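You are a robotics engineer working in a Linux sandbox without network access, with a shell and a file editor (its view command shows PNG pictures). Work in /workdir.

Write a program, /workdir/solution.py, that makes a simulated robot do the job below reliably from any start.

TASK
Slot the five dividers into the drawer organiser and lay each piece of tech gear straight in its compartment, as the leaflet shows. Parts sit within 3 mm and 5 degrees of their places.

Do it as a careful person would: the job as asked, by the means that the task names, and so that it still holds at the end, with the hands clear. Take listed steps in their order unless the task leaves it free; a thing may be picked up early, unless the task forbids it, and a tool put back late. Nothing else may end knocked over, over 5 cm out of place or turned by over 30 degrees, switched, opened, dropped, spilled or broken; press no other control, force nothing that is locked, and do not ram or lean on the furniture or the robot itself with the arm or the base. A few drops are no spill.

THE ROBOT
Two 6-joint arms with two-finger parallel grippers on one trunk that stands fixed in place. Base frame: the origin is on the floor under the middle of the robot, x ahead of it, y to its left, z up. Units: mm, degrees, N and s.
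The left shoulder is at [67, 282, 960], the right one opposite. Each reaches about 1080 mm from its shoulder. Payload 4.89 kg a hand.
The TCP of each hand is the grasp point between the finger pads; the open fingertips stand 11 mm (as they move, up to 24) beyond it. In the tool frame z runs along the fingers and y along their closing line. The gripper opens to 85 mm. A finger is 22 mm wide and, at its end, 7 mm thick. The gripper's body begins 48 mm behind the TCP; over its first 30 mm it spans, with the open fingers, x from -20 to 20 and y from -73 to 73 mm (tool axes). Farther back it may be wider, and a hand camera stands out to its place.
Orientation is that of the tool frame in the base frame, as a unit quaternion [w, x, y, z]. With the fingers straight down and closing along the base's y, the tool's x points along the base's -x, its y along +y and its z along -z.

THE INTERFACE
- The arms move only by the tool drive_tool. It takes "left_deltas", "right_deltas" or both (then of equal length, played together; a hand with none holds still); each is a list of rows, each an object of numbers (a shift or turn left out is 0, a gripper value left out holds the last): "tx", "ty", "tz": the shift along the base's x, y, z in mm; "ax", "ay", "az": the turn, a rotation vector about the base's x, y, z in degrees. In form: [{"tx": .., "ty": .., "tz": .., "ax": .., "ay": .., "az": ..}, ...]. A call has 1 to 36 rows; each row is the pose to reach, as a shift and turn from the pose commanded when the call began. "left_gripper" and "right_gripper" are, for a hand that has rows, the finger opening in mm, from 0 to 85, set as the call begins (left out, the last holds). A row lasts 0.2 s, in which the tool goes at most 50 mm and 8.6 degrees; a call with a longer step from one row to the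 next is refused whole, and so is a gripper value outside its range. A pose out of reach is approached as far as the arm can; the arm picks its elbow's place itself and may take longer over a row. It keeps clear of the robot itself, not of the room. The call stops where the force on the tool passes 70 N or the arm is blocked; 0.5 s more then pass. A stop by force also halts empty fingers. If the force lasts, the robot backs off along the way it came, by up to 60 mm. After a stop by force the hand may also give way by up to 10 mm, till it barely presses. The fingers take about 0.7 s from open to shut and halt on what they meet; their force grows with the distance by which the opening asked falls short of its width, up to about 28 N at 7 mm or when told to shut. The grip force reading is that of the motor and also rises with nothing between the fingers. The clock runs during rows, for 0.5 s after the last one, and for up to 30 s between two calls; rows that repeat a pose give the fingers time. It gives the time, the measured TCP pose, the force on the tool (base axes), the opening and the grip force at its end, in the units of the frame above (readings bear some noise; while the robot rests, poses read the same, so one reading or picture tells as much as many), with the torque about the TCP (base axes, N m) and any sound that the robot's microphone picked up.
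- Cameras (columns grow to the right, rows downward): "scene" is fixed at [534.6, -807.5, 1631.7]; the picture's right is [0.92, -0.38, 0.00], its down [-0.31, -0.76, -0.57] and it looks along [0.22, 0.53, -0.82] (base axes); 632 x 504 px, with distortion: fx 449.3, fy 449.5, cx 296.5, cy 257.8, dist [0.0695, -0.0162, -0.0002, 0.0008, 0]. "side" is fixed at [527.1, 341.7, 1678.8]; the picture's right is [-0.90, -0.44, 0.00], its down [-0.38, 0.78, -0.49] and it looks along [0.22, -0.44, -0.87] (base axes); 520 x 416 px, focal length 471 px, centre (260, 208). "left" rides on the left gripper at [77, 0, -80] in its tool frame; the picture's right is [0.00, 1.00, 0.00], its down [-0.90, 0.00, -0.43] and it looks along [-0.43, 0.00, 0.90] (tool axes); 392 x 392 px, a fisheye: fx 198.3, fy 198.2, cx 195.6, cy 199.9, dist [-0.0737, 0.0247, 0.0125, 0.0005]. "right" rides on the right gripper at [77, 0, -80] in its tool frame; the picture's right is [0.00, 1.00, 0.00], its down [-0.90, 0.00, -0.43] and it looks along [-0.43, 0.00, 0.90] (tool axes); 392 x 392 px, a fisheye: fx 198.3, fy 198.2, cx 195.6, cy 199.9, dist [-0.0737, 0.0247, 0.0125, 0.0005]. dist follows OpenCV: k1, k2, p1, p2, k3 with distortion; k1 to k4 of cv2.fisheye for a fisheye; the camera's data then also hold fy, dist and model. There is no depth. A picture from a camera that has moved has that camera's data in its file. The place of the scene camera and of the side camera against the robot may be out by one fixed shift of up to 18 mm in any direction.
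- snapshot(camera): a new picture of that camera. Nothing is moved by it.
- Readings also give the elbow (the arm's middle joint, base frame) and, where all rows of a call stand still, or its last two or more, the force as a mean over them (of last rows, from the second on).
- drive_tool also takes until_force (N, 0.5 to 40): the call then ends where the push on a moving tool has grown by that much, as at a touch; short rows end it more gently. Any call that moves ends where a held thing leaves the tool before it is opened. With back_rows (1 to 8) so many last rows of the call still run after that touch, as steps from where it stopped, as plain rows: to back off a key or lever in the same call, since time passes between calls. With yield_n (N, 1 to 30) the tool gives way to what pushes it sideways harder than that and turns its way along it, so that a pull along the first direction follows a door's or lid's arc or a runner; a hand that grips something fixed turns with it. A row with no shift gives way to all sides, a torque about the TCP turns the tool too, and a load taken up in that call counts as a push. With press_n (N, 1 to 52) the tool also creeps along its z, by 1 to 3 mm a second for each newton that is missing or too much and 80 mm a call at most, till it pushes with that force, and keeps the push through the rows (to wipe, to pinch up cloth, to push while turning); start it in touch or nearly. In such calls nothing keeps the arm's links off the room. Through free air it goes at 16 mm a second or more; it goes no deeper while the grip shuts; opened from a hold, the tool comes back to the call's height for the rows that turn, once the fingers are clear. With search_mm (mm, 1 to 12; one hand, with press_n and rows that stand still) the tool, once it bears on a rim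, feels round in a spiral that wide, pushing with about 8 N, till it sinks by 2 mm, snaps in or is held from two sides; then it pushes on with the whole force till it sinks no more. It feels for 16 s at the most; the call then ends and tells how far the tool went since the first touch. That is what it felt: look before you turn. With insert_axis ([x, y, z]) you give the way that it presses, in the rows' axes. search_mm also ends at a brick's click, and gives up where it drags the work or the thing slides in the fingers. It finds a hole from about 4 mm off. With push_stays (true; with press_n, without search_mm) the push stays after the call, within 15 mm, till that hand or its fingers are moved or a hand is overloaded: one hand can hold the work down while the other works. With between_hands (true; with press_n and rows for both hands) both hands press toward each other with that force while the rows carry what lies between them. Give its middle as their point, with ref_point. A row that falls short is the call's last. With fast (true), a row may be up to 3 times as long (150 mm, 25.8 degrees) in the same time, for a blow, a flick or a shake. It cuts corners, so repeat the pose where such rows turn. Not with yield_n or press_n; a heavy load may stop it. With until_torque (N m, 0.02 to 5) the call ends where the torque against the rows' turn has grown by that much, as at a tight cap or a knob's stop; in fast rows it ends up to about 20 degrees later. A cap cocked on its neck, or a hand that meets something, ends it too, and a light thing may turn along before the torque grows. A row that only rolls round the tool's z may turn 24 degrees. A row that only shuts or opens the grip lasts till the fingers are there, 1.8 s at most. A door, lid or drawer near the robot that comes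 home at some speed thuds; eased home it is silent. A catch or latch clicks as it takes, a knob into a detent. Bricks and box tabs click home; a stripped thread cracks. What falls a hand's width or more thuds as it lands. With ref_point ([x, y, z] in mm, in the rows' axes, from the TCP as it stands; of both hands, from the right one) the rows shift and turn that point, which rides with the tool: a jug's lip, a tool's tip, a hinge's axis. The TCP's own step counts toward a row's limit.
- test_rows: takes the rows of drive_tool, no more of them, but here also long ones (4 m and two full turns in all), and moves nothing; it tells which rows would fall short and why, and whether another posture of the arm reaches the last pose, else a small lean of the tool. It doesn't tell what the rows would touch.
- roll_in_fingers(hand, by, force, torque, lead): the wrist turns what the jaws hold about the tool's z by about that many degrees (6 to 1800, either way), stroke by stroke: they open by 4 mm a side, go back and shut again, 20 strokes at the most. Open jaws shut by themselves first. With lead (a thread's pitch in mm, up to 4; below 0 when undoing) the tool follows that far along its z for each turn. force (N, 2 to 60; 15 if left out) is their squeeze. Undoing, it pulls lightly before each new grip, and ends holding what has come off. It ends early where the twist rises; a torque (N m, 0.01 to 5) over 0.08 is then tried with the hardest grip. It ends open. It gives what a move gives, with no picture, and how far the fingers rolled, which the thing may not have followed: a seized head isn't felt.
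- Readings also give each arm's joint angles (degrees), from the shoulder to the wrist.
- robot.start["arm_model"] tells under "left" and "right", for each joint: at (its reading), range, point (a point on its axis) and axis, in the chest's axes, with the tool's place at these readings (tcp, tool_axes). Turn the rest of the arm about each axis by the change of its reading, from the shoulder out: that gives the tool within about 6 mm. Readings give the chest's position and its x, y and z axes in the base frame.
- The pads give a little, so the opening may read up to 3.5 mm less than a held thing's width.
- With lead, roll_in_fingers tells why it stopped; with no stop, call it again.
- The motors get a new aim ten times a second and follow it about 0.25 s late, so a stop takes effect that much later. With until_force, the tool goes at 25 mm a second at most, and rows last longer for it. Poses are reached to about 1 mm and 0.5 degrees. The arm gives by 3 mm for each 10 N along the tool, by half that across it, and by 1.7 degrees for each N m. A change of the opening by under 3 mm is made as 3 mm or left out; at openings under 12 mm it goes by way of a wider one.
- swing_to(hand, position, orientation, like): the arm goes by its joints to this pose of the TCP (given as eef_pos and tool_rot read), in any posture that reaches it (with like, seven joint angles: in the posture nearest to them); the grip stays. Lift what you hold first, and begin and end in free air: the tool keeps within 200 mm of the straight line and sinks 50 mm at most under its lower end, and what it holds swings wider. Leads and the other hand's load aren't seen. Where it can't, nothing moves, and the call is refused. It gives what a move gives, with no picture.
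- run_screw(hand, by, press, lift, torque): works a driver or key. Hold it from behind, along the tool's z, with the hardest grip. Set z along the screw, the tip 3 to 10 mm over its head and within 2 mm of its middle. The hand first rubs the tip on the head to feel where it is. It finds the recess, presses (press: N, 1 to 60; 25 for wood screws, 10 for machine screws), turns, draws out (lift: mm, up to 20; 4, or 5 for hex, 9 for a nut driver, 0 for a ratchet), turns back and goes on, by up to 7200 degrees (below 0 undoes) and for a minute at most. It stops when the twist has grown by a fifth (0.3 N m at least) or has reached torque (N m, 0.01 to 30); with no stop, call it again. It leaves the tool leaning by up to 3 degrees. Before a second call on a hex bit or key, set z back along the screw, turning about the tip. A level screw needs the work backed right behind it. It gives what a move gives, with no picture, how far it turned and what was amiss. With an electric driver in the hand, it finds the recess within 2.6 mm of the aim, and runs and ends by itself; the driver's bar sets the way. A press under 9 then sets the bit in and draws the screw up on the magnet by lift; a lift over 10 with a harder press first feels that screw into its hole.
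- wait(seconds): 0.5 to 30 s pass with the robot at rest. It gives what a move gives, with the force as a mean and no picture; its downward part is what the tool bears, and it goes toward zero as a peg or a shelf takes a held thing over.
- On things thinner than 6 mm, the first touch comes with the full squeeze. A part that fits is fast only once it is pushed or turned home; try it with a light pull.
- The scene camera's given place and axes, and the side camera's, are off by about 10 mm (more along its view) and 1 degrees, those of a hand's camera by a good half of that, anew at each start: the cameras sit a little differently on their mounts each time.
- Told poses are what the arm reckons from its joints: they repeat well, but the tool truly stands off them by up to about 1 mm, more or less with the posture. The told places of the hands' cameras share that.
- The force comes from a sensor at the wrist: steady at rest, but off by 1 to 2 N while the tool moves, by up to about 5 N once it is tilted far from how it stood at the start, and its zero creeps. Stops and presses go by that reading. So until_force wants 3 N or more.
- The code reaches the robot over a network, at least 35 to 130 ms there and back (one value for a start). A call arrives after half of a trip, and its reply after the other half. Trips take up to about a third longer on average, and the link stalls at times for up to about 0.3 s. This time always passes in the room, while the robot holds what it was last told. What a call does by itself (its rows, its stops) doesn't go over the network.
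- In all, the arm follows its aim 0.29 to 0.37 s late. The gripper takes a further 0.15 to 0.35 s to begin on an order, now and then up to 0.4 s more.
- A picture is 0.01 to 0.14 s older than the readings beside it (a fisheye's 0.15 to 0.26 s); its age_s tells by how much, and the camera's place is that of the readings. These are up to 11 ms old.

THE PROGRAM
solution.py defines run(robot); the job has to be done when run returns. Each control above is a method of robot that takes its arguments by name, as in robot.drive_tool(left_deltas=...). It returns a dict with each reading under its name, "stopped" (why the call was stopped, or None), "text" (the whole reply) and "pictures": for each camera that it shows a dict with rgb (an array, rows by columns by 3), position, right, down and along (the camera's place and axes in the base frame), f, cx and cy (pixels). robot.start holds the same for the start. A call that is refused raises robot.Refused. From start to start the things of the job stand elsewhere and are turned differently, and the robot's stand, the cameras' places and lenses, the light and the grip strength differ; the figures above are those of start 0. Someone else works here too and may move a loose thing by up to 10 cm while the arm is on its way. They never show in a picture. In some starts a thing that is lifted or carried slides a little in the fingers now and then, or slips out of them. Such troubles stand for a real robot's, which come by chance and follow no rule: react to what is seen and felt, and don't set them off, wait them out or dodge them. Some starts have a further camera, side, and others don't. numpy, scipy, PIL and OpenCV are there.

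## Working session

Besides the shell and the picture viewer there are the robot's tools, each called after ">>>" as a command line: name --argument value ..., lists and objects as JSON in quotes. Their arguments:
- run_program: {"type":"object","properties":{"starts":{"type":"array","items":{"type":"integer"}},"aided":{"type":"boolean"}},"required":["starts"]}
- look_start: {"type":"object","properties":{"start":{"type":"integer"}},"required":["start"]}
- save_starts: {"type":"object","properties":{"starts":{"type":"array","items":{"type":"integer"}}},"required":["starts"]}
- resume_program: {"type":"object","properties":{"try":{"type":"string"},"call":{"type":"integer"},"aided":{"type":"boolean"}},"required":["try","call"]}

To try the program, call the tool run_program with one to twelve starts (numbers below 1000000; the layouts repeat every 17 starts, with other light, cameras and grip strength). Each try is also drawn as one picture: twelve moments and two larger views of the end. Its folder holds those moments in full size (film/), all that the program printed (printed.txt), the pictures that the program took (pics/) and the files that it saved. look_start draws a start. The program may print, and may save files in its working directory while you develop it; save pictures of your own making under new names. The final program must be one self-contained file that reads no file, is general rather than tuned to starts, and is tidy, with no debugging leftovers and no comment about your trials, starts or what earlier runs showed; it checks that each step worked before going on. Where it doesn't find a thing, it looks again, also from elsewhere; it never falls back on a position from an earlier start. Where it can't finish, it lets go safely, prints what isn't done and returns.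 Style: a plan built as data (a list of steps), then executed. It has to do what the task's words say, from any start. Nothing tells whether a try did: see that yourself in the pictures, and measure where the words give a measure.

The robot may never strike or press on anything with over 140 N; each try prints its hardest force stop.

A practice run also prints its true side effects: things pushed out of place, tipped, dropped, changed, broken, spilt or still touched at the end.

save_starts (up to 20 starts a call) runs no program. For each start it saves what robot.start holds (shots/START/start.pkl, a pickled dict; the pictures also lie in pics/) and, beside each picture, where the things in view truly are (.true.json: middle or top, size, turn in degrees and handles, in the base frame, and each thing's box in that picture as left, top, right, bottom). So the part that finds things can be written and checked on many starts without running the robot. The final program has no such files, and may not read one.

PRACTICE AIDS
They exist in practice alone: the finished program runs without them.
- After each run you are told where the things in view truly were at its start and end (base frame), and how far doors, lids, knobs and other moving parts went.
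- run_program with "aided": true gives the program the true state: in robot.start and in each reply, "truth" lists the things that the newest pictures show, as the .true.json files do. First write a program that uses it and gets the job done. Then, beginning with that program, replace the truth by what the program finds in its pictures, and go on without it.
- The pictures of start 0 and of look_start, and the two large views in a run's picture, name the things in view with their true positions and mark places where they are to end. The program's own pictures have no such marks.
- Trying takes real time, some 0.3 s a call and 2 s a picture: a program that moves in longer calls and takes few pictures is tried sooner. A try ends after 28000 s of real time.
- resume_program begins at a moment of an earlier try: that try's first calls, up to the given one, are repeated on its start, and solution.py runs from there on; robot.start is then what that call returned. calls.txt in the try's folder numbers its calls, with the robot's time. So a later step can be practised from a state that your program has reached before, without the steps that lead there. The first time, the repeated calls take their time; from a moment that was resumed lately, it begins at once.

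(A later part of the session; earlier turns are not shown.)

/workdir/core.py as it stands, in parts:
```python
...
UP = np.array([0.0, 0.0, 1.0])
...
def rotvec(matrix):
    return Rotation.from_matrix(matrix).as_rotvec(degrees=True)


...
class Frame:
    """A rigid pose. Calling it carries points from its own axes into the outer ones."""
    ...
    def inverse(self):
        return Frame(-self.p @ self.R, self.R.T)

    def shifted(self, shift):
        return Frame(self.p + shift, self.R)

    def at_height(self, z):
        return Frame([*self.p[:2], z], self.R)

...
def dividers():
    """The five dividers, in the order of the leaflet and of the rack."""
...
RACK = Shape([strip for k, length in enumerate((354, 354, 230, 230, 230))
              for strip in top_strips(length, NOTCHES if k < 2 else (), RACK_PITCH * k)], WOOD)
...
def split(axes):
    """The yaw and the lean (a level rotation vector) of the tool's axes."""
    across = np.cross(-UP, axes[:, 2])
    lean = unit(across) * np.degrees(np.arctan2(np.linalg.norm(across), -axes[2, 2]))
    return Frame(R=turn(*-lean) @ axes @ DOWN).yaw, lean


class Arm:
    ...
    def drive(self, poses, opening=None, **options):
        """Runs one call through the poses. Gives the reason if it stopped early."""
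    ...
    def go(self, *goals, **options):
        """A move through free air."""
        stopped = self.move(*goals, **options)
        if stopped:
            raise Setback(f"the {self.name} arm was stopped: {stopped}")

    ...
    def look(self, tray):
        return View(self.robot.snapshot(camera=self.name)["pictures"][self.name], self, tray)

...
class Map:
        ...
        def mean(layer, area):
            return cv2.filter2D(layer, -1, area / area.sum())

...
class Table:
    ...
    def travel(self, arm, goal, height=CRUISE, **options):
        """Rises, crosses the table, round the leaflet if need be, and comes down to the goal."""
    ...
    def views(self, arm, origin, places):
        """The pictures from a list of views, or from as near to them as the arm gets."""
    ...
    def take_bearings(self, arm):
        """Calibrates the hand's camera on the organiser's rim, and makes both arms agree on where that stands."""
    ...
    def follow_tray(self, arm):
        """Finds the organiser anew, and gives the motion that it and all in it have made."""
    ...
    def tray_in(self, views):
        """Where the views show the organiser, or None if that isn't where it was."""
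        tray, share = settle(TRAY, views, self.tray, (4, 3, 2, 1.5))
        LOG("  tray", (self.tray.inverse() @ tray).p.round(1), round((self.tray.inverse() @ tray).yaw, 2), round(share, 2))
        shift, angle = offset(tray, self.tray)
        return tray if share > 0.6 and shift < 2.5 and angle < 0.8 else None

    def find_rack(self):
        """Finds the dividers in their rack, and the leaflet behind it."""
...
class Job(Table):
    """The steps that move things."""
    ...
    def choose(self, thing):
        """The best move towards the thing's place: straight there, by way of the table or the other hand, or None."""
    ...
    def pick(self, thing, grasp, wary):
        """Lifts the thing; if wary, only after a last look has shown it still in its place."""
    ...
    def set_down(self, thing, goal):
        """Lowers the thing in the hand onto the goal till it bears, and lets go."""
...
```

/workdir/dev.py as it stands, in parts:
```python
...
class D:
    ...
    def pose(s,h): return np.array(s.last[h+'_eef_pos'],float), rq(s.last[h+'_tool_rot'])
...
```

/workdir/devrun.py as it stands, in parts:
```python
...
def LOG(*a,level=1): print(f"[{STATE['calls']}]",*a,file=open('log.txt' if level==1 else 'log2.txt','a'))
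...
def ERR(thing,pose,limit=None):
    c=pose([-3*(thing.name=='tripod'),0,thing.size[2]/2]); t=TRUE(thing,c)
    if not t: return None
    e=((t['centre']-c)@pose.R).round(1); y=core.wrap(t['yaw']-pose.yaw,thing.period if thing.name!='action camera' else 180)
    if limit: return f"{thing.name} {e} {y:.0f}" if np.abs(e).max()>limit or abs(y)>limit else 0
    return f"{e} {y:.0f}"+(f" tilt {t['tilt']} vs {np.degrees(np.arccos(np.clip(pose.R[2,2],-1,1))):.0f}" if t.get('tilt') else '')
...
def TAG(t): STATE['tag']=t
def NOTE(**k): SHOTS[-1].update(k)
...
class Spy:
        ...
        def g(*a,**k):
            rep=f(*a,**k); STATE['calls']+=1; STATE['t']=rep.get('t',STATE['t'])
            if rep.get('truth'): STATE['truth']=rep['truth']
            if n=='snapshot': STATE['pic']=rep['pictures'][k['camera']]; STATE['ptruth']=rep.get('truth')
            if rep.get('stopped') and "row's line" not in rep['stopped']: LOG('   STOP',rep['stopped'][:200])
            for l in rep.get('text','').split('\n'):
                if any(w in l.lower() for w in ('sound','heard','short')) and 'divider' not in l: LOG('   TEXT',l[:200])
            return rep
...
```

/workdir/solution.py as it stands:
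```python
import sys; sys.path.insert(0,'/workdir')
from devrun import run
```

```bash
cd /workdir && cut -c1-210 runs/018_start9/log.txt
```

```text
[21] right [-3.35 -7.23 -3.07] [-0.3  -0.06  0.22] [ 735.37 -108.89  739.4 ] -0.08 0.9937151249671614
[28] rack [ 882.1 -112.3  743.4] -88.36 0.8949306887315012
[28] leaflet [1000.4 -113.1  739.4] -0.12 0.6785132955301092
[34] survey ['green carton', 'phone clamp', 'card safe', 'power bank'] [0, 0, 0, 0, None, 0, 'white carton [-52.3 942.3   0.6] -17', None]
[55] left [-4.24 -0.54  8.1 ] [-0.31 -0.16  0.16] [ 735.04 -110.44  739.8 ] -0.1 0.994483949482583
[61] survey [] [0, 0, 0, 0, None, 0, None, 0, 0, 0, 0, 0]
[61] long divider 1 [('right', 14.0, [92.0, 0.0, -0.0, 0.0], [0.0, 0.0, 32.3])] cost 0.4 to [-32.  -0.   4.] [0. 0. 1.]
[64]   hover [-1.2 -0.3  0. ] 0.0 0.93
[66]   closed False [0.5 0.5 0.2] 4.0 4 37.3
[69]   tray [-0.2 -0.4  0. ] 0.13 0.98
[69]   over [ 1.2 -0.2  0.4] 0
[75]   twist 0.022
[76]   down [0.4 0.7 0.2] 4.0
[83]   tray [0.5 0.  0. ] 0.02 0.97
[83]   check [ 0.1 -0.7  0. ] -0.1 0.92 truth [0. 0. 0.] 0
[83] long divider 2 [('right', 14.0, [92.0, 0.0, -0.0, 0.0], [0.0, 0.0, 32.3])] cost 0.4 to [32.  0.  4.] [0. 0. 1.]
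[85]   hover [ 0.6 -0.4  0. ] 0.1 0.91
[87]   closed False [ 0.4 -0.1 -0.3] 4.0 4 37.0
[90]   tray [-0.6  0.   0. ] -0.03 1.0
[90]   over [ 1.4 -0.3  0.8] 0
[96]   twist 0.335
[99]   twist 0.306
[102]   twist 0.078
[105]   twist 0.135
[108]   twist 0.143
[111]   twist 0.127
[114]   twist 0.088
[117]   twist -0.012
[118]   down [-0.1  0.8 -0.1] 4.0
[125]   tray [-0.4 -3.7  0. ] -0.25 0.99
[133]   TRAY [-0.  -3.6  0. ] -0.2 1.0
[138]   tray [-0.5  0.1  0. ] -0.11 0.98
[138]   check [1.6 0.1 0. ] 0.1 0.95 truth [0.8 0.  0. ] 0
[138] short divider 1 [('right', 14.0, [92.0, 10.0, 0.0, -0.0], [2.3, -0.0, 33.8])] cost 0.7 to [ 0. 64.  4.] [0. 0. 1.]
[140]   hover [-0.4 -0.4  0. ] 0.0 0.86
[142]   closed False [-0.1  0.4 -0.2] 4.0 4 37.3
[146]   tray [ 0.9 -0.   0. ] 0.05 0.94
[146]   over [0.6 0.2 0.6] 0
[152]   twist -0.209
[155]   twist -0.203
[158]   twist 0.038
[159]   down [ 0.3 -0.6 -0.2] 4.0
[166]   tray [-0.1 -0.9  0. ] -0.05 0.99
[166]   check [-0.1  1.7  0. ] 0.2 0.71 truth [-0.3  1.6  0. ] 0
[166] short divider 2 [('right', 15.0, [92.0, 10.0, -4.0, 0.0], [2.3, -0.9, 34.2])] cost 2.5 to [0. 0. 4.] [0. 0. 1.]
[169]   hover [-0.5 -0.9  0. ] 0.1 0.87
[171]   closed False [ 0.3  0.1 -0.3] 4.0 4 36.8
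[175]   tray [0.8 0.7 0. ] 0.06 0.96
[175]   over [ 0.4 -0.3  0.7] 0
[181]   twist -0.317
[184]   twist -0.33
[187]   twist -0.074
[190]   twist -0.067
[193]   twist -0.034
[194]   down [-0.4 -0.3 -0.5] 4.0
[201]   tray [1.5 1.  0. ] -0.01 0.89
[201]   check [ 0.1 -0.1  0. ] 0.0 0.76 truth [1. 0. 0.] 0
[201] short divider 3 [('right', 19.8, [93.0, 20.0, -7.0, 0.0], [4.5, -1.7, 35.3])] cost 4.7 to [  0. -64.   4.] [0. 0. 1.]
[204]   hover [-0.6  0.5  0. ] 0.3 0.83
[206]   closed False [-0.1  0.2 -0.4] 4.0 4 37.5
[210]   tray [2.3 1.  0. ] -0.03 0.98
[218]   TRAY [1.2 1.  0. ] -0.05 0.99
[219]   over [ 1.3  0.3 -0.2] 0
[225]   twist -0.082
[228]   twist 0.199
[231]   twist 0.036
[232]   down [ 0.8  0.3 29.1] 4.0
[233]   down [ 0.6  0.1 29.1] 4.0
[235]   SETBACK it doesn't go all the way down
[246]   tray [ 0.2 -0.1  0. ] -0.02 0.97
[246]   hunt [ 715. -175.  739.] -> [ -0.1 -64.8  35.6] [0.11 0.   0.99] 179 merit 1.15 truth [0.1 0.7 1. ] -0 tilt 6 vs 6
[246] short divider 3 [('right', 18.0, [-1.0, 0.0, 6.0, -0.0], [0.0, 0.0, 32.3])] cost 0.1 to [  0. -64.   4.] [0. 0. 1.]
[250]   closed False [ 0.1 -0.  -0.1] 4.0 4 37.2
[253]   tray [0.7 1.2 0. ] 0.14 0.99
[253]   over [ 0.3 -0.3  1. ] -0
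[259]   twist -0.28
[262]   twist -0.285
[265]   twist -0.305
[268]   twist -0.287
[271]   twist -0.011
[272]   down [-0.4  0.2 21.6] 4.0
[273]   down [-0.6  0.1 21.1] 4.0
[275]   SETBACK it doesn't go all the way down
[286]   tray [1.1 0.8 0. ] 0.2 0.98
[286]   hunt [ 739. -176.  739.] -> [  1.6 -63.4  34.4] [-0.1   0.02  0.99] -1 merit 1.17 truth [ 0.1 -1.2  1.3] -0 tilt 6 vs 6
[286] short divider 3 [('right', 18.0, [-1.0, 1.0, 6.0, -0.0], [0.0, 0.0, 32.3])] cost 0.1 to [  0. -64.   4.] [0. 0. 1.]
[290]   closed False [ 0.2  0.  -0.4] 4.0 4 37.3
[293]   tray [-3.   2.1  0. ] -0.35 0.58
[303]   TRAY [ -25.9 -207.7    0. ] 0.33 0.24
[303]   SETBACK the organiser wasn't seen clearly
[319]   tray [-1.3  0.4  0. ] 0.09 0.07
[328]   GAVE UP slot in short divider 3 the organiser wasn't found
[330] end, cpu 53 pictures 79 t 770.6
```

View /workdir/runs/018_start9/film.png

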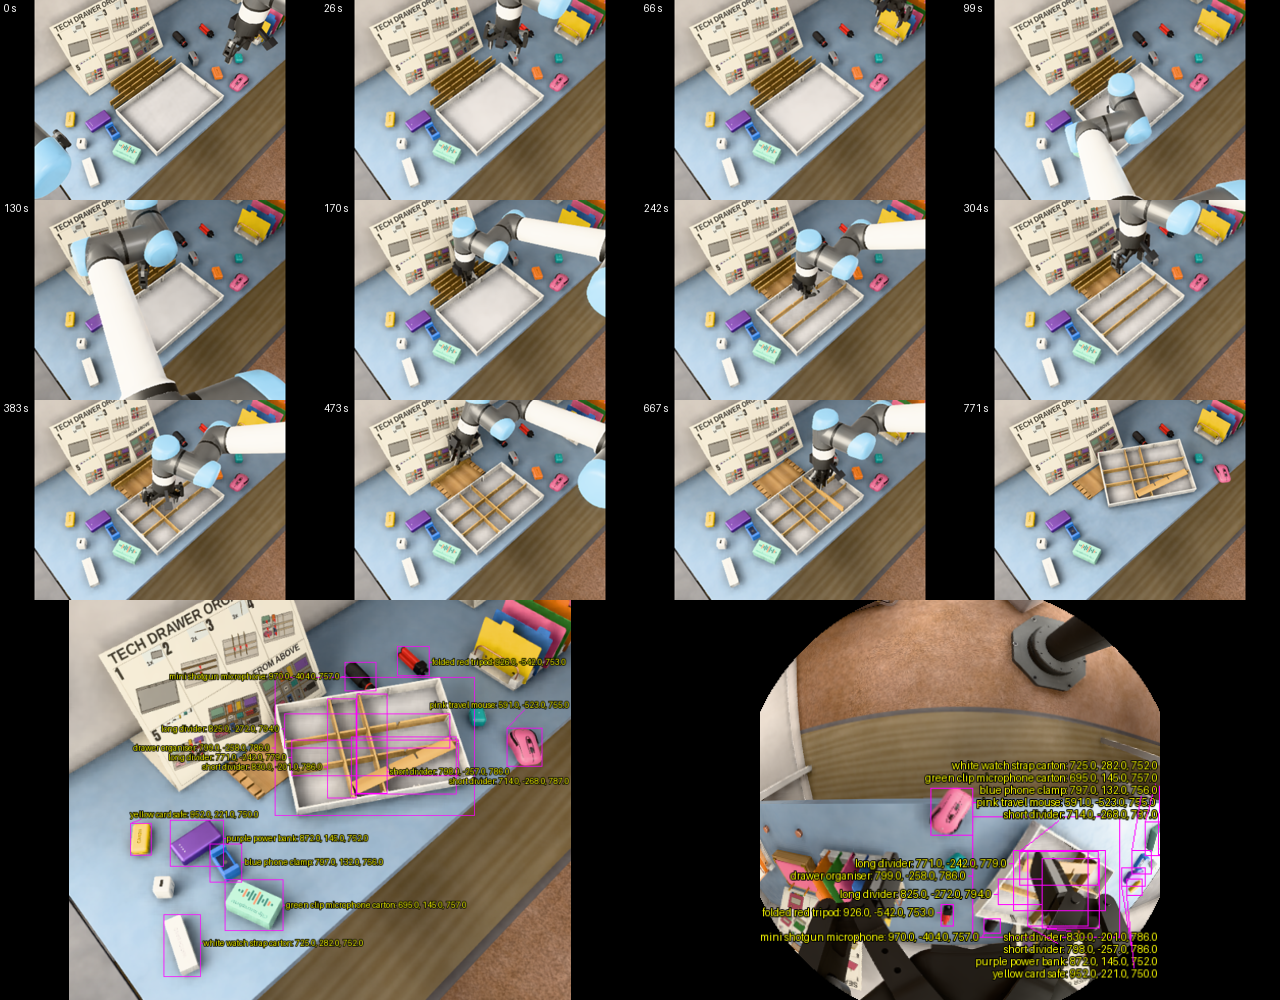

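```bash
cd /workdir
sed -n 1,200p runs/018_start0/log.txt | grep -v "  tray \[" | cut -c1-190
```

```text
[21] right [0.4  1.26 3.99] [ 0.32 -0.23  0.2 ] [ 728.92 -208.12  738.9 ] -1.28 0.9895231117776186
[28] rack [ 889.5 -209.8  742.9] -89.97 0.981946519258555
[28] leaflet [1001.6 -204.3  738.9] 0.0 0.8010527152111973
[34] survey ['green carton', 'white carton', 'charger', 'phone clamp', 'card safe', 'power bank'] [0, 0, None, 0, 0, 0]
[55] left [1.16 5.9  9.04] [-0.45 -0.31 -0.06] [ 729.61 -206.78  739.  ] -1.28 0.9982390019426596
[61] survey [] [0, 0, 0, 0, 0, None, 0, None, 0, 0, 0, 0]
[61] long divider 1 [('right', 14.0, [90.0, 0.0, -0.0, 0.0], [0.0, 0.0, 32.3])] cost 0.4 to [-32.   0.   4.] [0. 0. 1.]
[64]   hover [ 0.3 -0.1  0. ] 0.1 0.98
[66]   closed False [0.1 0.8 0.1] 4.0 4 24.6
[69]   over [1.3 0.3 1.7] 0
[75]   twist 0.038
[76]   down [0.4 0.7 0.3] 4.0
[83]   check [-0.   0.1  0. ] 0.0 0.89 truth [-0.3  1.   0. ] 0
[83] long divider 2 [('right', 14.0, [90.0, 0.0, -0.0, 0.0], [0.0, 0.0, 32.3])] cost 0.4 to [32.  0.  4.] [0. 0. 1.]
[85]   hover [0.3 0.  0. ] 0.1 0.98
[87]   closed False [ 0.1  0.5 -0.2] 4.0 4 24.6
[90]   over [0.7 1.  1.1] -0
[96]   twist 0.105
[99]   twist 0.113
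[102]   twist 0.16
[105]   twist 0.161
[108]   twist 0.134
[111]   twist 0.139
[114]   twist 0.197
[117]   twist 0.083
[120]   twist 0.133
[123]   twist 0.153
[125]   down [0.8 0.7 0.1] 4.0
[140]   TRAY [ 0.3 -6.8  0. ] -0.42 0.98
[145]   check [0.9 1.1 0. ] 0.0 0.94 truth [1. 1. 0.] -0
[145] short divider 1 [('right', 14.0, [90.0, 0.0, -0.0, 0.0], [0.0, 0.0, 32.3])] cost 0.3 to [ 0. 64.  4.] [0. 0. 1.]
[147]   hover [ 0.2 -0.   0. ] 0.1 0.96
[149]   closed False [ 0.2  0.3 -0.3] 4.0 4 24.3
[150]    STOP stopped in row 3 (right hand): the held thing left the tool; the commanded pose is now the measured one
[150]   SETBACK it slipped out of the fingers
[162]   hunt [ 938. -209.  739.] -> [210.3  10.5  22. ] [-0.03  0.25  0.97] -90 merit 0.75 truth [ 0.4 -2.2  1.7] 0 tilt 5 vs 15
[162] short divider 1 [('right', 11.0, [89.0, 2.0, -15.0, 0.0], [0.0, 0.0, 32.3])] cost 0.8 to [ 0. 64.  4.] [0. 0. 1.]
[165]   closed False [-1.  -0.2  1.6] 4.8 4 25.0
[169]   over [-0.9  0.4  0.9] -0 tilt 1 vs 0
[175]   twist -0.05
[176]   down [ 0.3  0.3 -0.2] 4.0
[183]   check [0.3 0.4 0. ] 0.1 0.83 truth [0.1 0.6 0. ] -0
[183] short divider 2 [('right', 14.0, [90.0, 10.0, 0.0, -0.0], [2.3, -0.0, 33.8])] cost 0.7 to [0. 0. 4.] [0. 0. 1.]
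[186]   hover [4.9 3.9 0. ] 0.2 0.75
[186]   SETBACK it seems to have been moved
[198]   hunt [ 962. -210.  739.] -> [236.3   7.1  18. ] [ 0. -0.  1.] 90 merit 1.1 truth [-0.2 -0.5  1.1] 0
[198] short divider 2 [('right', 8.0, [-90.0, 20.0, -0.0, 0.0], [-4.5, 0.0, 34.6])] cost 3.0 to [0. 0. 4.] [0. 0. 1.]
[202]   closed False [-0.2  0.2 -0.3] 4.0 4 24.1
[206]   over [-0.1  0.1  1.1] -0
[212]   twist 0.048
[213]   down [ 0.2  0.1 -0.2] 4.0
[220]   check [ 0.2 -0.7  0. ] -0.1 0.93 truth [0. 0. 0.] -0
[220] short divider 3 [('right', 18.9, [-89.0, 20.0, -4.0, 0.0], [4.5, -0.9, 35.0])] cost 3.1 to [  0. -64.   4.] [0. 0. 1.]
[222]   hover [0.2 4.6 0. ] 0.2 0.63
[224]   closed False [ 0.4 -0.2  0.6] 4.0 4 24.3
[228]   over [ 6.9 -0.5  0.4] -0
[234]   twist -0.092
[237]   twist -0.003
[238]   down [-0.  -0.2 18. ] 4.0
[239]   down [-0.1 -0.2 18. ] 4.0
[241]   SETBACK it doesn't go all the way down
[252]   hunt [ 747. -280.  739.] -> [  6.3 -66.7  35.8] [0.11 0.15 0.98] -2 merit 0.86 truth [-0.4  1.9  1.1] -0 tilt 6 vs 11
[252] short divider 3 [('right', 18.0, [-1.0, 9.0, -6.0, 0.0], [0.0, 0.0, 32.3])] cost 0.1 to [  0. -64.   4.] [0. 0. 1.]
[256]   closed False [-0.6  0.1  0.1] 4.0 4 24.7
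[267]   TRAY [-5.1 -2.1  0. ] -1.4 0.97
[268]   over [-0.2 -0.8  1.5] 0
[274]   twist 0.077
[277]   twist 0.137
[280]   twist 0.06
[283]   twist 0.07
[286]   twist 0.087
[289]   twist 0.094
[292]   twist 0.113
[295]   twist 0.161
[298]   twist 0.169
[301]   twist 0.187
[303]   down [-1.2 -0.1 19.4] 4.0
[304]   down [-1.2  0.  19.3] 4.0
[306]   SETBACK it doesn't go all the way down
[326]   TRAY [4.9 0.3 0. ] 0.69 0.99
[326]   hunt [ 729. -281.  739.] -> [ -0.  -64.8  34.2] [-0.12 -0.05  0.99] -2 merit 1.11 truth [-0.2 -0.5  0.8] 0 tilt 7 vs 7
[326] short divider 3 [('right', 18.0, [-2.0, -2.0, 7.0, 0.0], [0.0, 0.0, 32.3])] cost 0.1 to [ -0. -64.   4.] [0. 0. 1.]
[329]   closed False [-0.4  0.4  0.1] 4.0 4 24.2
[332]   over [ 0.7 -0.1  1.7] 0 tilt 1 vs 0
[338]   twist -0.22
[341]   twist -0.202
[344]   twist -0.188
[347]   twist -0.205
[350]   twist 0.103
[353]   twist 0.051
[354]   down [ 0.7 -0.4 -0.4] 4.0
[361]   check [ 0.3 -0.7  0. ] 0.1 0.92 truth [ 0.7 -0.6  0. ] 0
[364]   sight [ 0.1 -0.5  0. ] -0.1 1.0 0.58 truth [-0.6 -0.1  1.1] 0
[364] green carton [('left', 64.0, [-46.0, 0.0, -0.0, 0.0], [0.0, 0.0, 31.0])] cost 0.4 to [ 75. 122.   4.] [0. 0. 1.]
[366]   hover [-0.3  0.2  0. ] 0.2 0.96
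[368]   closed False [-0.1 -0.6  0.3] 49.2 50 10.7
[371]   over [ 0.8 -0.9  0.8] 0
[373]   down [ 0.1 -0.5  0.2] 49.6
[380]   check [-0.9  3.1  0. ] 0.4 0.69 truth [-0.4  2.9  0. ] 0
[380] green carton [('right', 54.0, [88.0, -20.0, 1.0, 0.0], [3.4, 0.0, 33.5])] cost 5.6 to [ 75. 122.   4.] [0. 0. 1.]
[384]   closed True [ 0.1  4.  12. ] 54.0 50 0.0
[386]   SETBACK the fingers met something
[398]   hunt [812. -97. 739.] -> [ 77.4 122.5  21. ] [0. 0. 1.] -92 merit 1.33 truth [0.3 0.6 1.1] 0
[398] green carton [('right', 54.0, [88.0, 20.0, -1.0, 0.0], [3.4, -0.0, 33.5])] cost 4.8 to [ 75. 122.   4.] [0. 0. 1.]
[401]   closed True [-0.7 -2.8  9.6] 53.6 50 0.1
[403]   SETBACK the fingers met something
[415]   hunt [811. -98. 739.] -> [ 77.6 122.5  21. ] [0. 0. 1.] -92 merit 1.34 truth [0.4 0.4 1.1] 0
[415] green carton [('left', 54.0, [-92.0, -0.0, -0.0, 0.0], [-12.0, 0.0, 31.0])] cost 5.1 to [ 75. 122.   4.] [0. 0. 1.]
[420]   closed True [ 0.6 -0.5 13.5] 54.4 50 0.2
[422]   SETBACK the fingers met something
[434]   hunt [812. -98. 739.] -> [ 77.7 122.5  21. ] [-0.  0.  1.] -92 merit 1.35 truth [0.3 0.3 1.1] 0
[438]   sight [ 0.2 -0.8  0. ] -0.1 1.0 0.78 truth [-0.3  0.1  1.1] -0
[438] white carton [('left', 44.0, [-70.0, 0.0, -0.0, 0.0], [0.0, 0.0, 28.4])] cost 0.5 to [  0. 122.   4.] [0. 0. 1.]
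[440]   hover [-0.1  0.1  0. ] 0.2 0.97
[442]   closed False [ 0.6 -0.   0.1] 30.0 30 13.0
[445]   over [ 0.4 -0.8  0.9] 0
[447]   down [ 0.4 -0.7 -0.1] 30.0
[454]   check [0.  0.1 0. ] -0.1 0.71 truth [-0.1  0.9  0. ] 0
[457]   sight [-0.3 -0.2  0. ] 1.5 0.85 0.64 truth [ 0.3 -0.5  0.6] 1
[457] mouse [('right', 69.5, [3.0, 0.0, -0.0, 0.0], [-15.0, 0.0, 22.8])] cost 1.0 to [-75. 122.   4.] [0. 0. 1.]
[459]   hover [ 0.3 -0.1  0. ] 2.3 0.79
[461]   closed False [-0.1  0.2  0.6] 54.4 55.5 26.8
[463]    STOP stopped in row 5 (right hand): the held thing left the tool; the commanded pose is now the measured one
[463]   SETBACK it slipped out of the fingers
[474]   hunt [ 727. -432.  739.] -> [  30.7 -250.    15.5] [-0.  0.  1.] 2 merit 1.47 truth [-0.1 -0.2  0.6] -1
[477]   sight [-0.1  0.9  0. ] -2.0 0.84 0.63 truth [ 0.1 -1.1  0.6] 1
[477] mouse [('right', 69.5, [0.0, 0.0, 0.0, -0.0], [-15.0, 0.0, 22.8])] cost 1.0 to [-75. 122.   4.] [0. 0. 1.]
[479]   hover [-0.3 -0.   0. ] 1.1 0.75
[481]   closed False [-0.   0.2  0.4] 54.4 55.5 23.0
[485]   over [0.4 0.9 0.4] 0
[487]   down [-0.   0.4  0.4] 54.4
[494]   check [-0.   0.1  0. ] 0.1 0.71 truth [ 0.   0.8 -0.5] -1
[497]   sight [-0.7 -0.4  0. ] 0.1 0.94 0.87 truth [-0.1  1.   1.1] 1
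[497] battery case [('right', 47.0, [-72.0, 0.0, -0.0, 0.0], [0.0, 0.0, 27.1])] cost 1.0 to [75. 32.  4.] [0. 0. 1.]
[499]   hover [0.1 0.1 0. ] 0.2 0.95
[501]   closed False [-0.3  0.2 -0. ] 32.8 33 24.3
[505]   over [-1.   0.5  1.2] -0
[507]   down [-0.3  0.1  0.1] 32.8
[514]   check [ 1.2 -0.1  0. ] 0.4 0.84 truth [ 0.8 -0.8  0. ] -1
[518]   sight [0.4 0.1 0. ] 1.1 0.9 0.61 truth None
[518] charger [('left', 44.0, [-11.0, 0.0, -0.0, 0.0], [0.0, 0.0, 35.4])] cost 0.2 to [ 0. 32.  4.] [0. 0. 1.]
[521]   hover [-0.9 -0.1  0. ] 0.6 0.92
[523]   closed False [-0.1 -0.9 -0.1] 30.0 30 24.3
[526]   over None
[528]   down [ 0.2 -0.2 -0.1] 30.0
[535]   check [-0.   0.8  0. ] 0.5 0.84 truth None
[537]   sight [-0.5 -0.4  0. ] 0.6 0.8 0.32 truth [1.1 0.5 0.6] 0
[537] phone clamp [('left', 46.0, [15.0, 0.0, -0.0, 0.0], [0.0, 0.0, 26.2])] cost 0.5 to [-75.  32.   4.] [0. 0. 1.]
[539]   hover [0.3 1.2 0. ] 0.3 0.65
[541]   closed False [ 0.1 -1.3  0. ] 32.0 32 24.3
[544]   over [0.4 0.5 1.3] 0
[546]   down [ 0.4 -1.   0. ] 32.0
[553]   check [ 1.8 -1.1  0. ] 0.7 0.64 truth [ 1.6 -0.1 -0.5] 0
[553] phone clamp [('right', 36.0, [-2.0, 0.0, -0.0, 0.0], [0.0, 0.0, 26.2])] cost 3.8 to [-75.  32.   4.] [0. 0. 1.]
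[557]   closed True [ 0.   0.6 19.1] 36.0 32 0.3
[559]   SETBACK the fingers met something
[570]   hunt [ 657. -183.  739.] -> [-74.6  32.   21.3] [ 0.   -0.05  1.  ] 178 merit 1.08 truth [-0.3  0.3 -0.2] -0
[570] phone clamp [('right', 36.0, [-2.0, 3.0, 0.0, -0.0], [-8.0, 0.0, 26.2])] cost 4.4 to [-75.  32.   4.] [0. 0. 1.]
[574]   closed True [ 0.3 -1.2 19.9] 36.0 32 0.2
[576]   SETBACK the fingers met something
[587]   hunt [ 656. -182.  739.] -> [-74.5  31.8  20.5] [-0. -0.  1.] 178 merit 1.09 truth [-0.2  0.1  0.6] 0
[592]   sight [-0.1 -0.3  0. ] -0.1 1.0 0.89 truth [-0.  -0.4  0.6] -0
[592] card safe [('left', 47.7, [50.0, 18.0, -25.0, 0.0], [-6.1, 1.5, 32.3])] cost 6.9 to [ 75. -32.   4.] [0. 0. 1.]
[594]   hover [0.5 0.6 0. ] 0.1 0.97
[596]   closed False [ 0.3 -0.7  0.4] 33.6 32 27.5
```

```bash
cd /workdir
cat > exp4.py <<'E'
import devrun, core
from core import *
from devrun import LOG,TAG,NOTE,ERR
def wrench(a,n=1):
    W=[]
    for _ in range(n):
        a.drive([a.aim]*5)
        t,f,m=(np.array(a.reply[f"{a.name}_{k}"]) for k in ("wrist_torque","force","mean force"))
        W.append(np.r_[m,t+np.cross(.15*a.pose.R[:,2],f-m)])
    return np.mean(W,0)
def main(robot):
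    J=Job(robot); a=J.right; J.take_bearings(a); J.find_rack()
    for k,th in enumerate(J.dividers[:3]):
        m=J.choose(th); g=m.grasps[0]; goal=m.goal
        for origin,tag in ((th.pose,'rackends'),(goal,'slotends')):
            TAG(tag+' '+th.name); h=th.size[0]/2
            yaw=split((Frame()@g.take).R)[0]
            J.views(a,origin.at_height(origin.p[2]-4),[(h,0,150,180),(-h,0,150,0)][::1] if 0 else [(h-20,0,170,0),(-h+20,0,170,0),(-h+20,0,170,180),(h-20,0,170,180)])
            NOTE(pose=(origin.p,origin.R))
        want=th.pose@g.take; J.pick(th,g,True)
        tool=goal@g.hold; J.travel(a,tool.shifted(50*UP)); a.go(tool.shifted(35*UP)); TAG('over '+th.name); a.look(J.tray); NOTE(goal=(goal.p,goal.R),hold=(g.hold.p,g.hold.R)); LOG('over',ERR(th,a.pose@g.hold.inverse()))
        def err(): 
            return np.r_[(a.pose.p-tool.p)@goal.R, rotvec(a.pose.R@tool.R.T)@goal.R].round(2)
        def inner(w): return np.r_[w[:3]@goal.R,w[3:]@goal.R]
        if k==0:
            for i in range(5): LOG('  noise',inner(wrench(a)).round(2),err())
        if k!=1:
          for dx,dy,hs in [(x,0,(28.3,)) for x in (0,.7,-.7,1.4,-1.4,2.1,-2.1)]+[(0,y,(28.3,26.5,24.5)) for y in (0,1,-1,2,-2,3,-3)]:
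            t=tool.shifted(goal.R@[dx,dy,0]); a.go(a.aim.at_height(t.p[2]+34),t.shifted(34*UP)); free=wrench(a)
            LOG(th.name,dx,dy,err())
            for h in hs:
                a.go(t.shifted(h*UP),speed=.1,rest=1); w=inner(wrench(a)-free)
                LOG('     ',h,err(),w[:3].round(1),w[3:].round(2))
                if w[2]>3.5 or abs(w[4])>.2: break
        a.go(a.aim.at_height(tool.p[2]+36),tool.shifted(36*UP)); J.tray_in([a.look(J.tray)])
        J.set_down(th,goal); J.follow_tray(a)
def ease_in(self,arm,tool,goal): return tool
Job.ease_in=ease_in
def run(robot): devrun.run(robot,main)
E
printf "import sys; sys.path.insert(0,'/workdir')\nfrom exp4 import run\n" > solution.py
```

```text
(no output)
```

>>> run_program --starts '[9]' --aided true

```text
start 9: the program ran to its end; ended at 567 s after 303 calls; force stops 0; side effects: none; picture: runs/019_start9/film.png
truly, at the start (base frame, mm): drawer organiser middle [736.0, -110.0, 757.0], turned -90.0 degrees; long divider middle [883.0, -113.0, 758.0], turned -88.0 degrees; long divider middle [907.0, -112.0, 758.0], turned -88.0 degrees; short divider middle [931.0, -112.0, 758.0], turned -88.0 degrees; short divider middle [955.0, -111.0, 758.0], turned -88.0 degrees; short divider middle [979.0, -110.0, 758.0], turned -88.0 degrees; pink travel mouse middle [625.0, -412.0, 755.0], turned 96.0 degrees; green clip microphone carton middle [695.0, 145.0, 757.0], turned 22.0 degrees; purple power bank middle [872.0, 145.0, 752.0], turned 88.0 degrees; mini shotgun microphone middle [970.0, -404.0, 757.0], turned -10.0 degrees; white watch strap carton middle [725.0, 282.0, 752.0], turned -17.0 degrees; folded red tripod middle [926.0, -542.0, 753.0], turned 170.0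 degrees; blue phone clamp middle [797.0, 132.0, 756.0], turned -9.0 degrees; orange battery case middle [719.0, -378.0, 750.0], turned -33.0 degrees; grey action camera middle [840.0, -358.0, 761.0], turned -23.0 degrees; yellow card safe middle [952.0, 221.0, 750.0], turned -37.0 degrees
truly, at the end (base frame, mm): drawer organiser middle [736.0, -110.0, 757.0], turned -90.0 degrees; long divider middle [704.0, -110.0, 758.0], turned -90.0 degrees; long divider middle [767.0, -110.0, 758.0], turned -90.0 degrees; short divider middle [734.0, -44.0, 776.0], turned 180.0 degrees; short divider middle [954.0, -111.0, 758.0], turned -88.0 degrees; short divider middle [978.0, -110.0, 758.0], turned -88.0 degrees; pink travel mouse middle [625.0, -412.0, 755.0], turned 96.0 degrees; green clip microphone carton middle [695.0, 145.0, 757.0], turned 22.0 degrees; purple power bank middle [872.0, 145.0, 752.0], turned 88.0 degrees; mini shotgun microphone middle [883.0, -421.0, 758.0], turned -5.0 degrees; white watch strap carton middle [725.0, 282.0, 752.0], turned -17.0 degrees; folded red tripod middle [926.0, -542.0, 753.0], turned 170.0 degrees; blue phone clamp middle [797.0, 132.0, 756.0], turned -9.0 degrees; orange battery case middle [719.0, -378.0, 750.0], turned -33.0 degrees; grey action camera middle [840.0, -358.0, 761.0], turned -23.0 degrees; yellow card safe middle [952.0, 221.0, 750.0], turned -37.0 degrees
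Traceback (most recent call last):
  File "/workdir/devrun.py", line 64, in run
    try: (main or core.run)(Spy(robot))
         ~~~~~~~~~~~~~~~~~~^^^^^^^^^^^^
  File "/workdir/exp4.py", line 36, in main
    J.set_down(th,goal); J.follow_tray(a)
    ~~~~~~~~~~^^^^^^^^^
  File "/workdir/devrun.py", line 60, in set_down
    return _set_down(job,thing,goal)
  File "/workdir/core.py", line 1519, in set_down
    raise Setback("it doesn't go all the way down")
core.Setback: it doesn't go all the way down
```

```bash
cd /workdir && cat exp4.py
```

```text
import devrun, core
from core import *
from devrun import LOG,TAG,NOTE,ERR
def wrench(a,n=1):
    W=[]
    for _ in range(n):
        a.drive([a.aim]*5)
        t,f,m=(np.array(a.reply[f"{a.name}_{k}"]) for k in ("wrist_torque","force","mean force"))
        W.append(np.r_[m,t+np.cross(.15*a.pose.R[:,2],f-m)])
    return np.mean(W,0)
def main(robot):
    J=Job(robot); a=J.right; J.take_bearings(a); J.find_rack()
    for k,th in enumerate(J.dividers[:3]):
        m=J.choose(th); g=m.grasps[0]; goal=m.goal
        for origin,tag in ((th.pose,'rackends'),(goal,'slotends')):
            TAG(tag+' '+th.name); h=th.size[0]/2
            yaw=split((Frame()@g.take).R)[0]
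            J.views(a,origin.at_height(origin.p[2]-4),[(h,0,150,180),(-h,0,150,0)][::1] if 0 else [(h-20,0,170,0),(-h+20,0,170,0),(-h+20,0,170,180),(h-20,0,170,180)])
            NOTE(pose=(origin.p,origin.R))
        want=th.pose@g.take; J.pick(th,g,True)
        tool=goal@g.hold; J.travel(a,tool.shifted(50*UP)); a.go(tool.shifted(35*UP)); TAG('over '+th.name); a.look(J.tray); NOTE(goal=(goal.p,goal.R),hold=(g.hold.p,g.hold.R)); LOG('over',ERR(th,a.pose@g.hold.inverse()))
        def err(): 
            return np.r_[(a.pose.p-tool.p)@goal.R, rotvec(a.pose.R@tool.R.T)@goal.R].round(2)
        def inner(w): return np.r_[w[:3]@goal.R,w[3:]@goal.R]
        if k==0:
            for i in range(5): LOG('  noise',inner(wrench(a)).round(2),err())
        if k!=1:
          for dx,dy,hs in [(x,0,(28.3,)) for x in (0,.7,-.7,1.4,-1.4,2.1,-2.1)]+[(0,y,(28.3,26.5,24.5)) for y in (0,1,-1,2,-2,3,-3)]:
            t=tool.shifted(goal.R@[dx,dy,0]); a.go(a.aim.at_height(t.p[2]+34),t.shifted(34*UP)); free=wrench(a)
            LOG(th.name,dx,dy,err())
            for h in hs:
                a.go(t.shifted(h*UP),speed=.1,rest=1); w=inner(wrench(a)-free)
                LOG('     ',h,err(),w[:3].round(1),w[3:].round(2))
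                if w[2]>3.5 or abs(w[4])>.2: break
        a.go(a.aim.at_height(tool.p[2]+36),tool.shifted(36*UP)); J.tray_in([a.look(J.tray)])
        J.set_down(th,goal); J.follow_tray(a)
def ease_in(self,arm,tool,goal): return tool
Job.ease_in=ease_in
def run(robot): devrun.run(robot,main)
```

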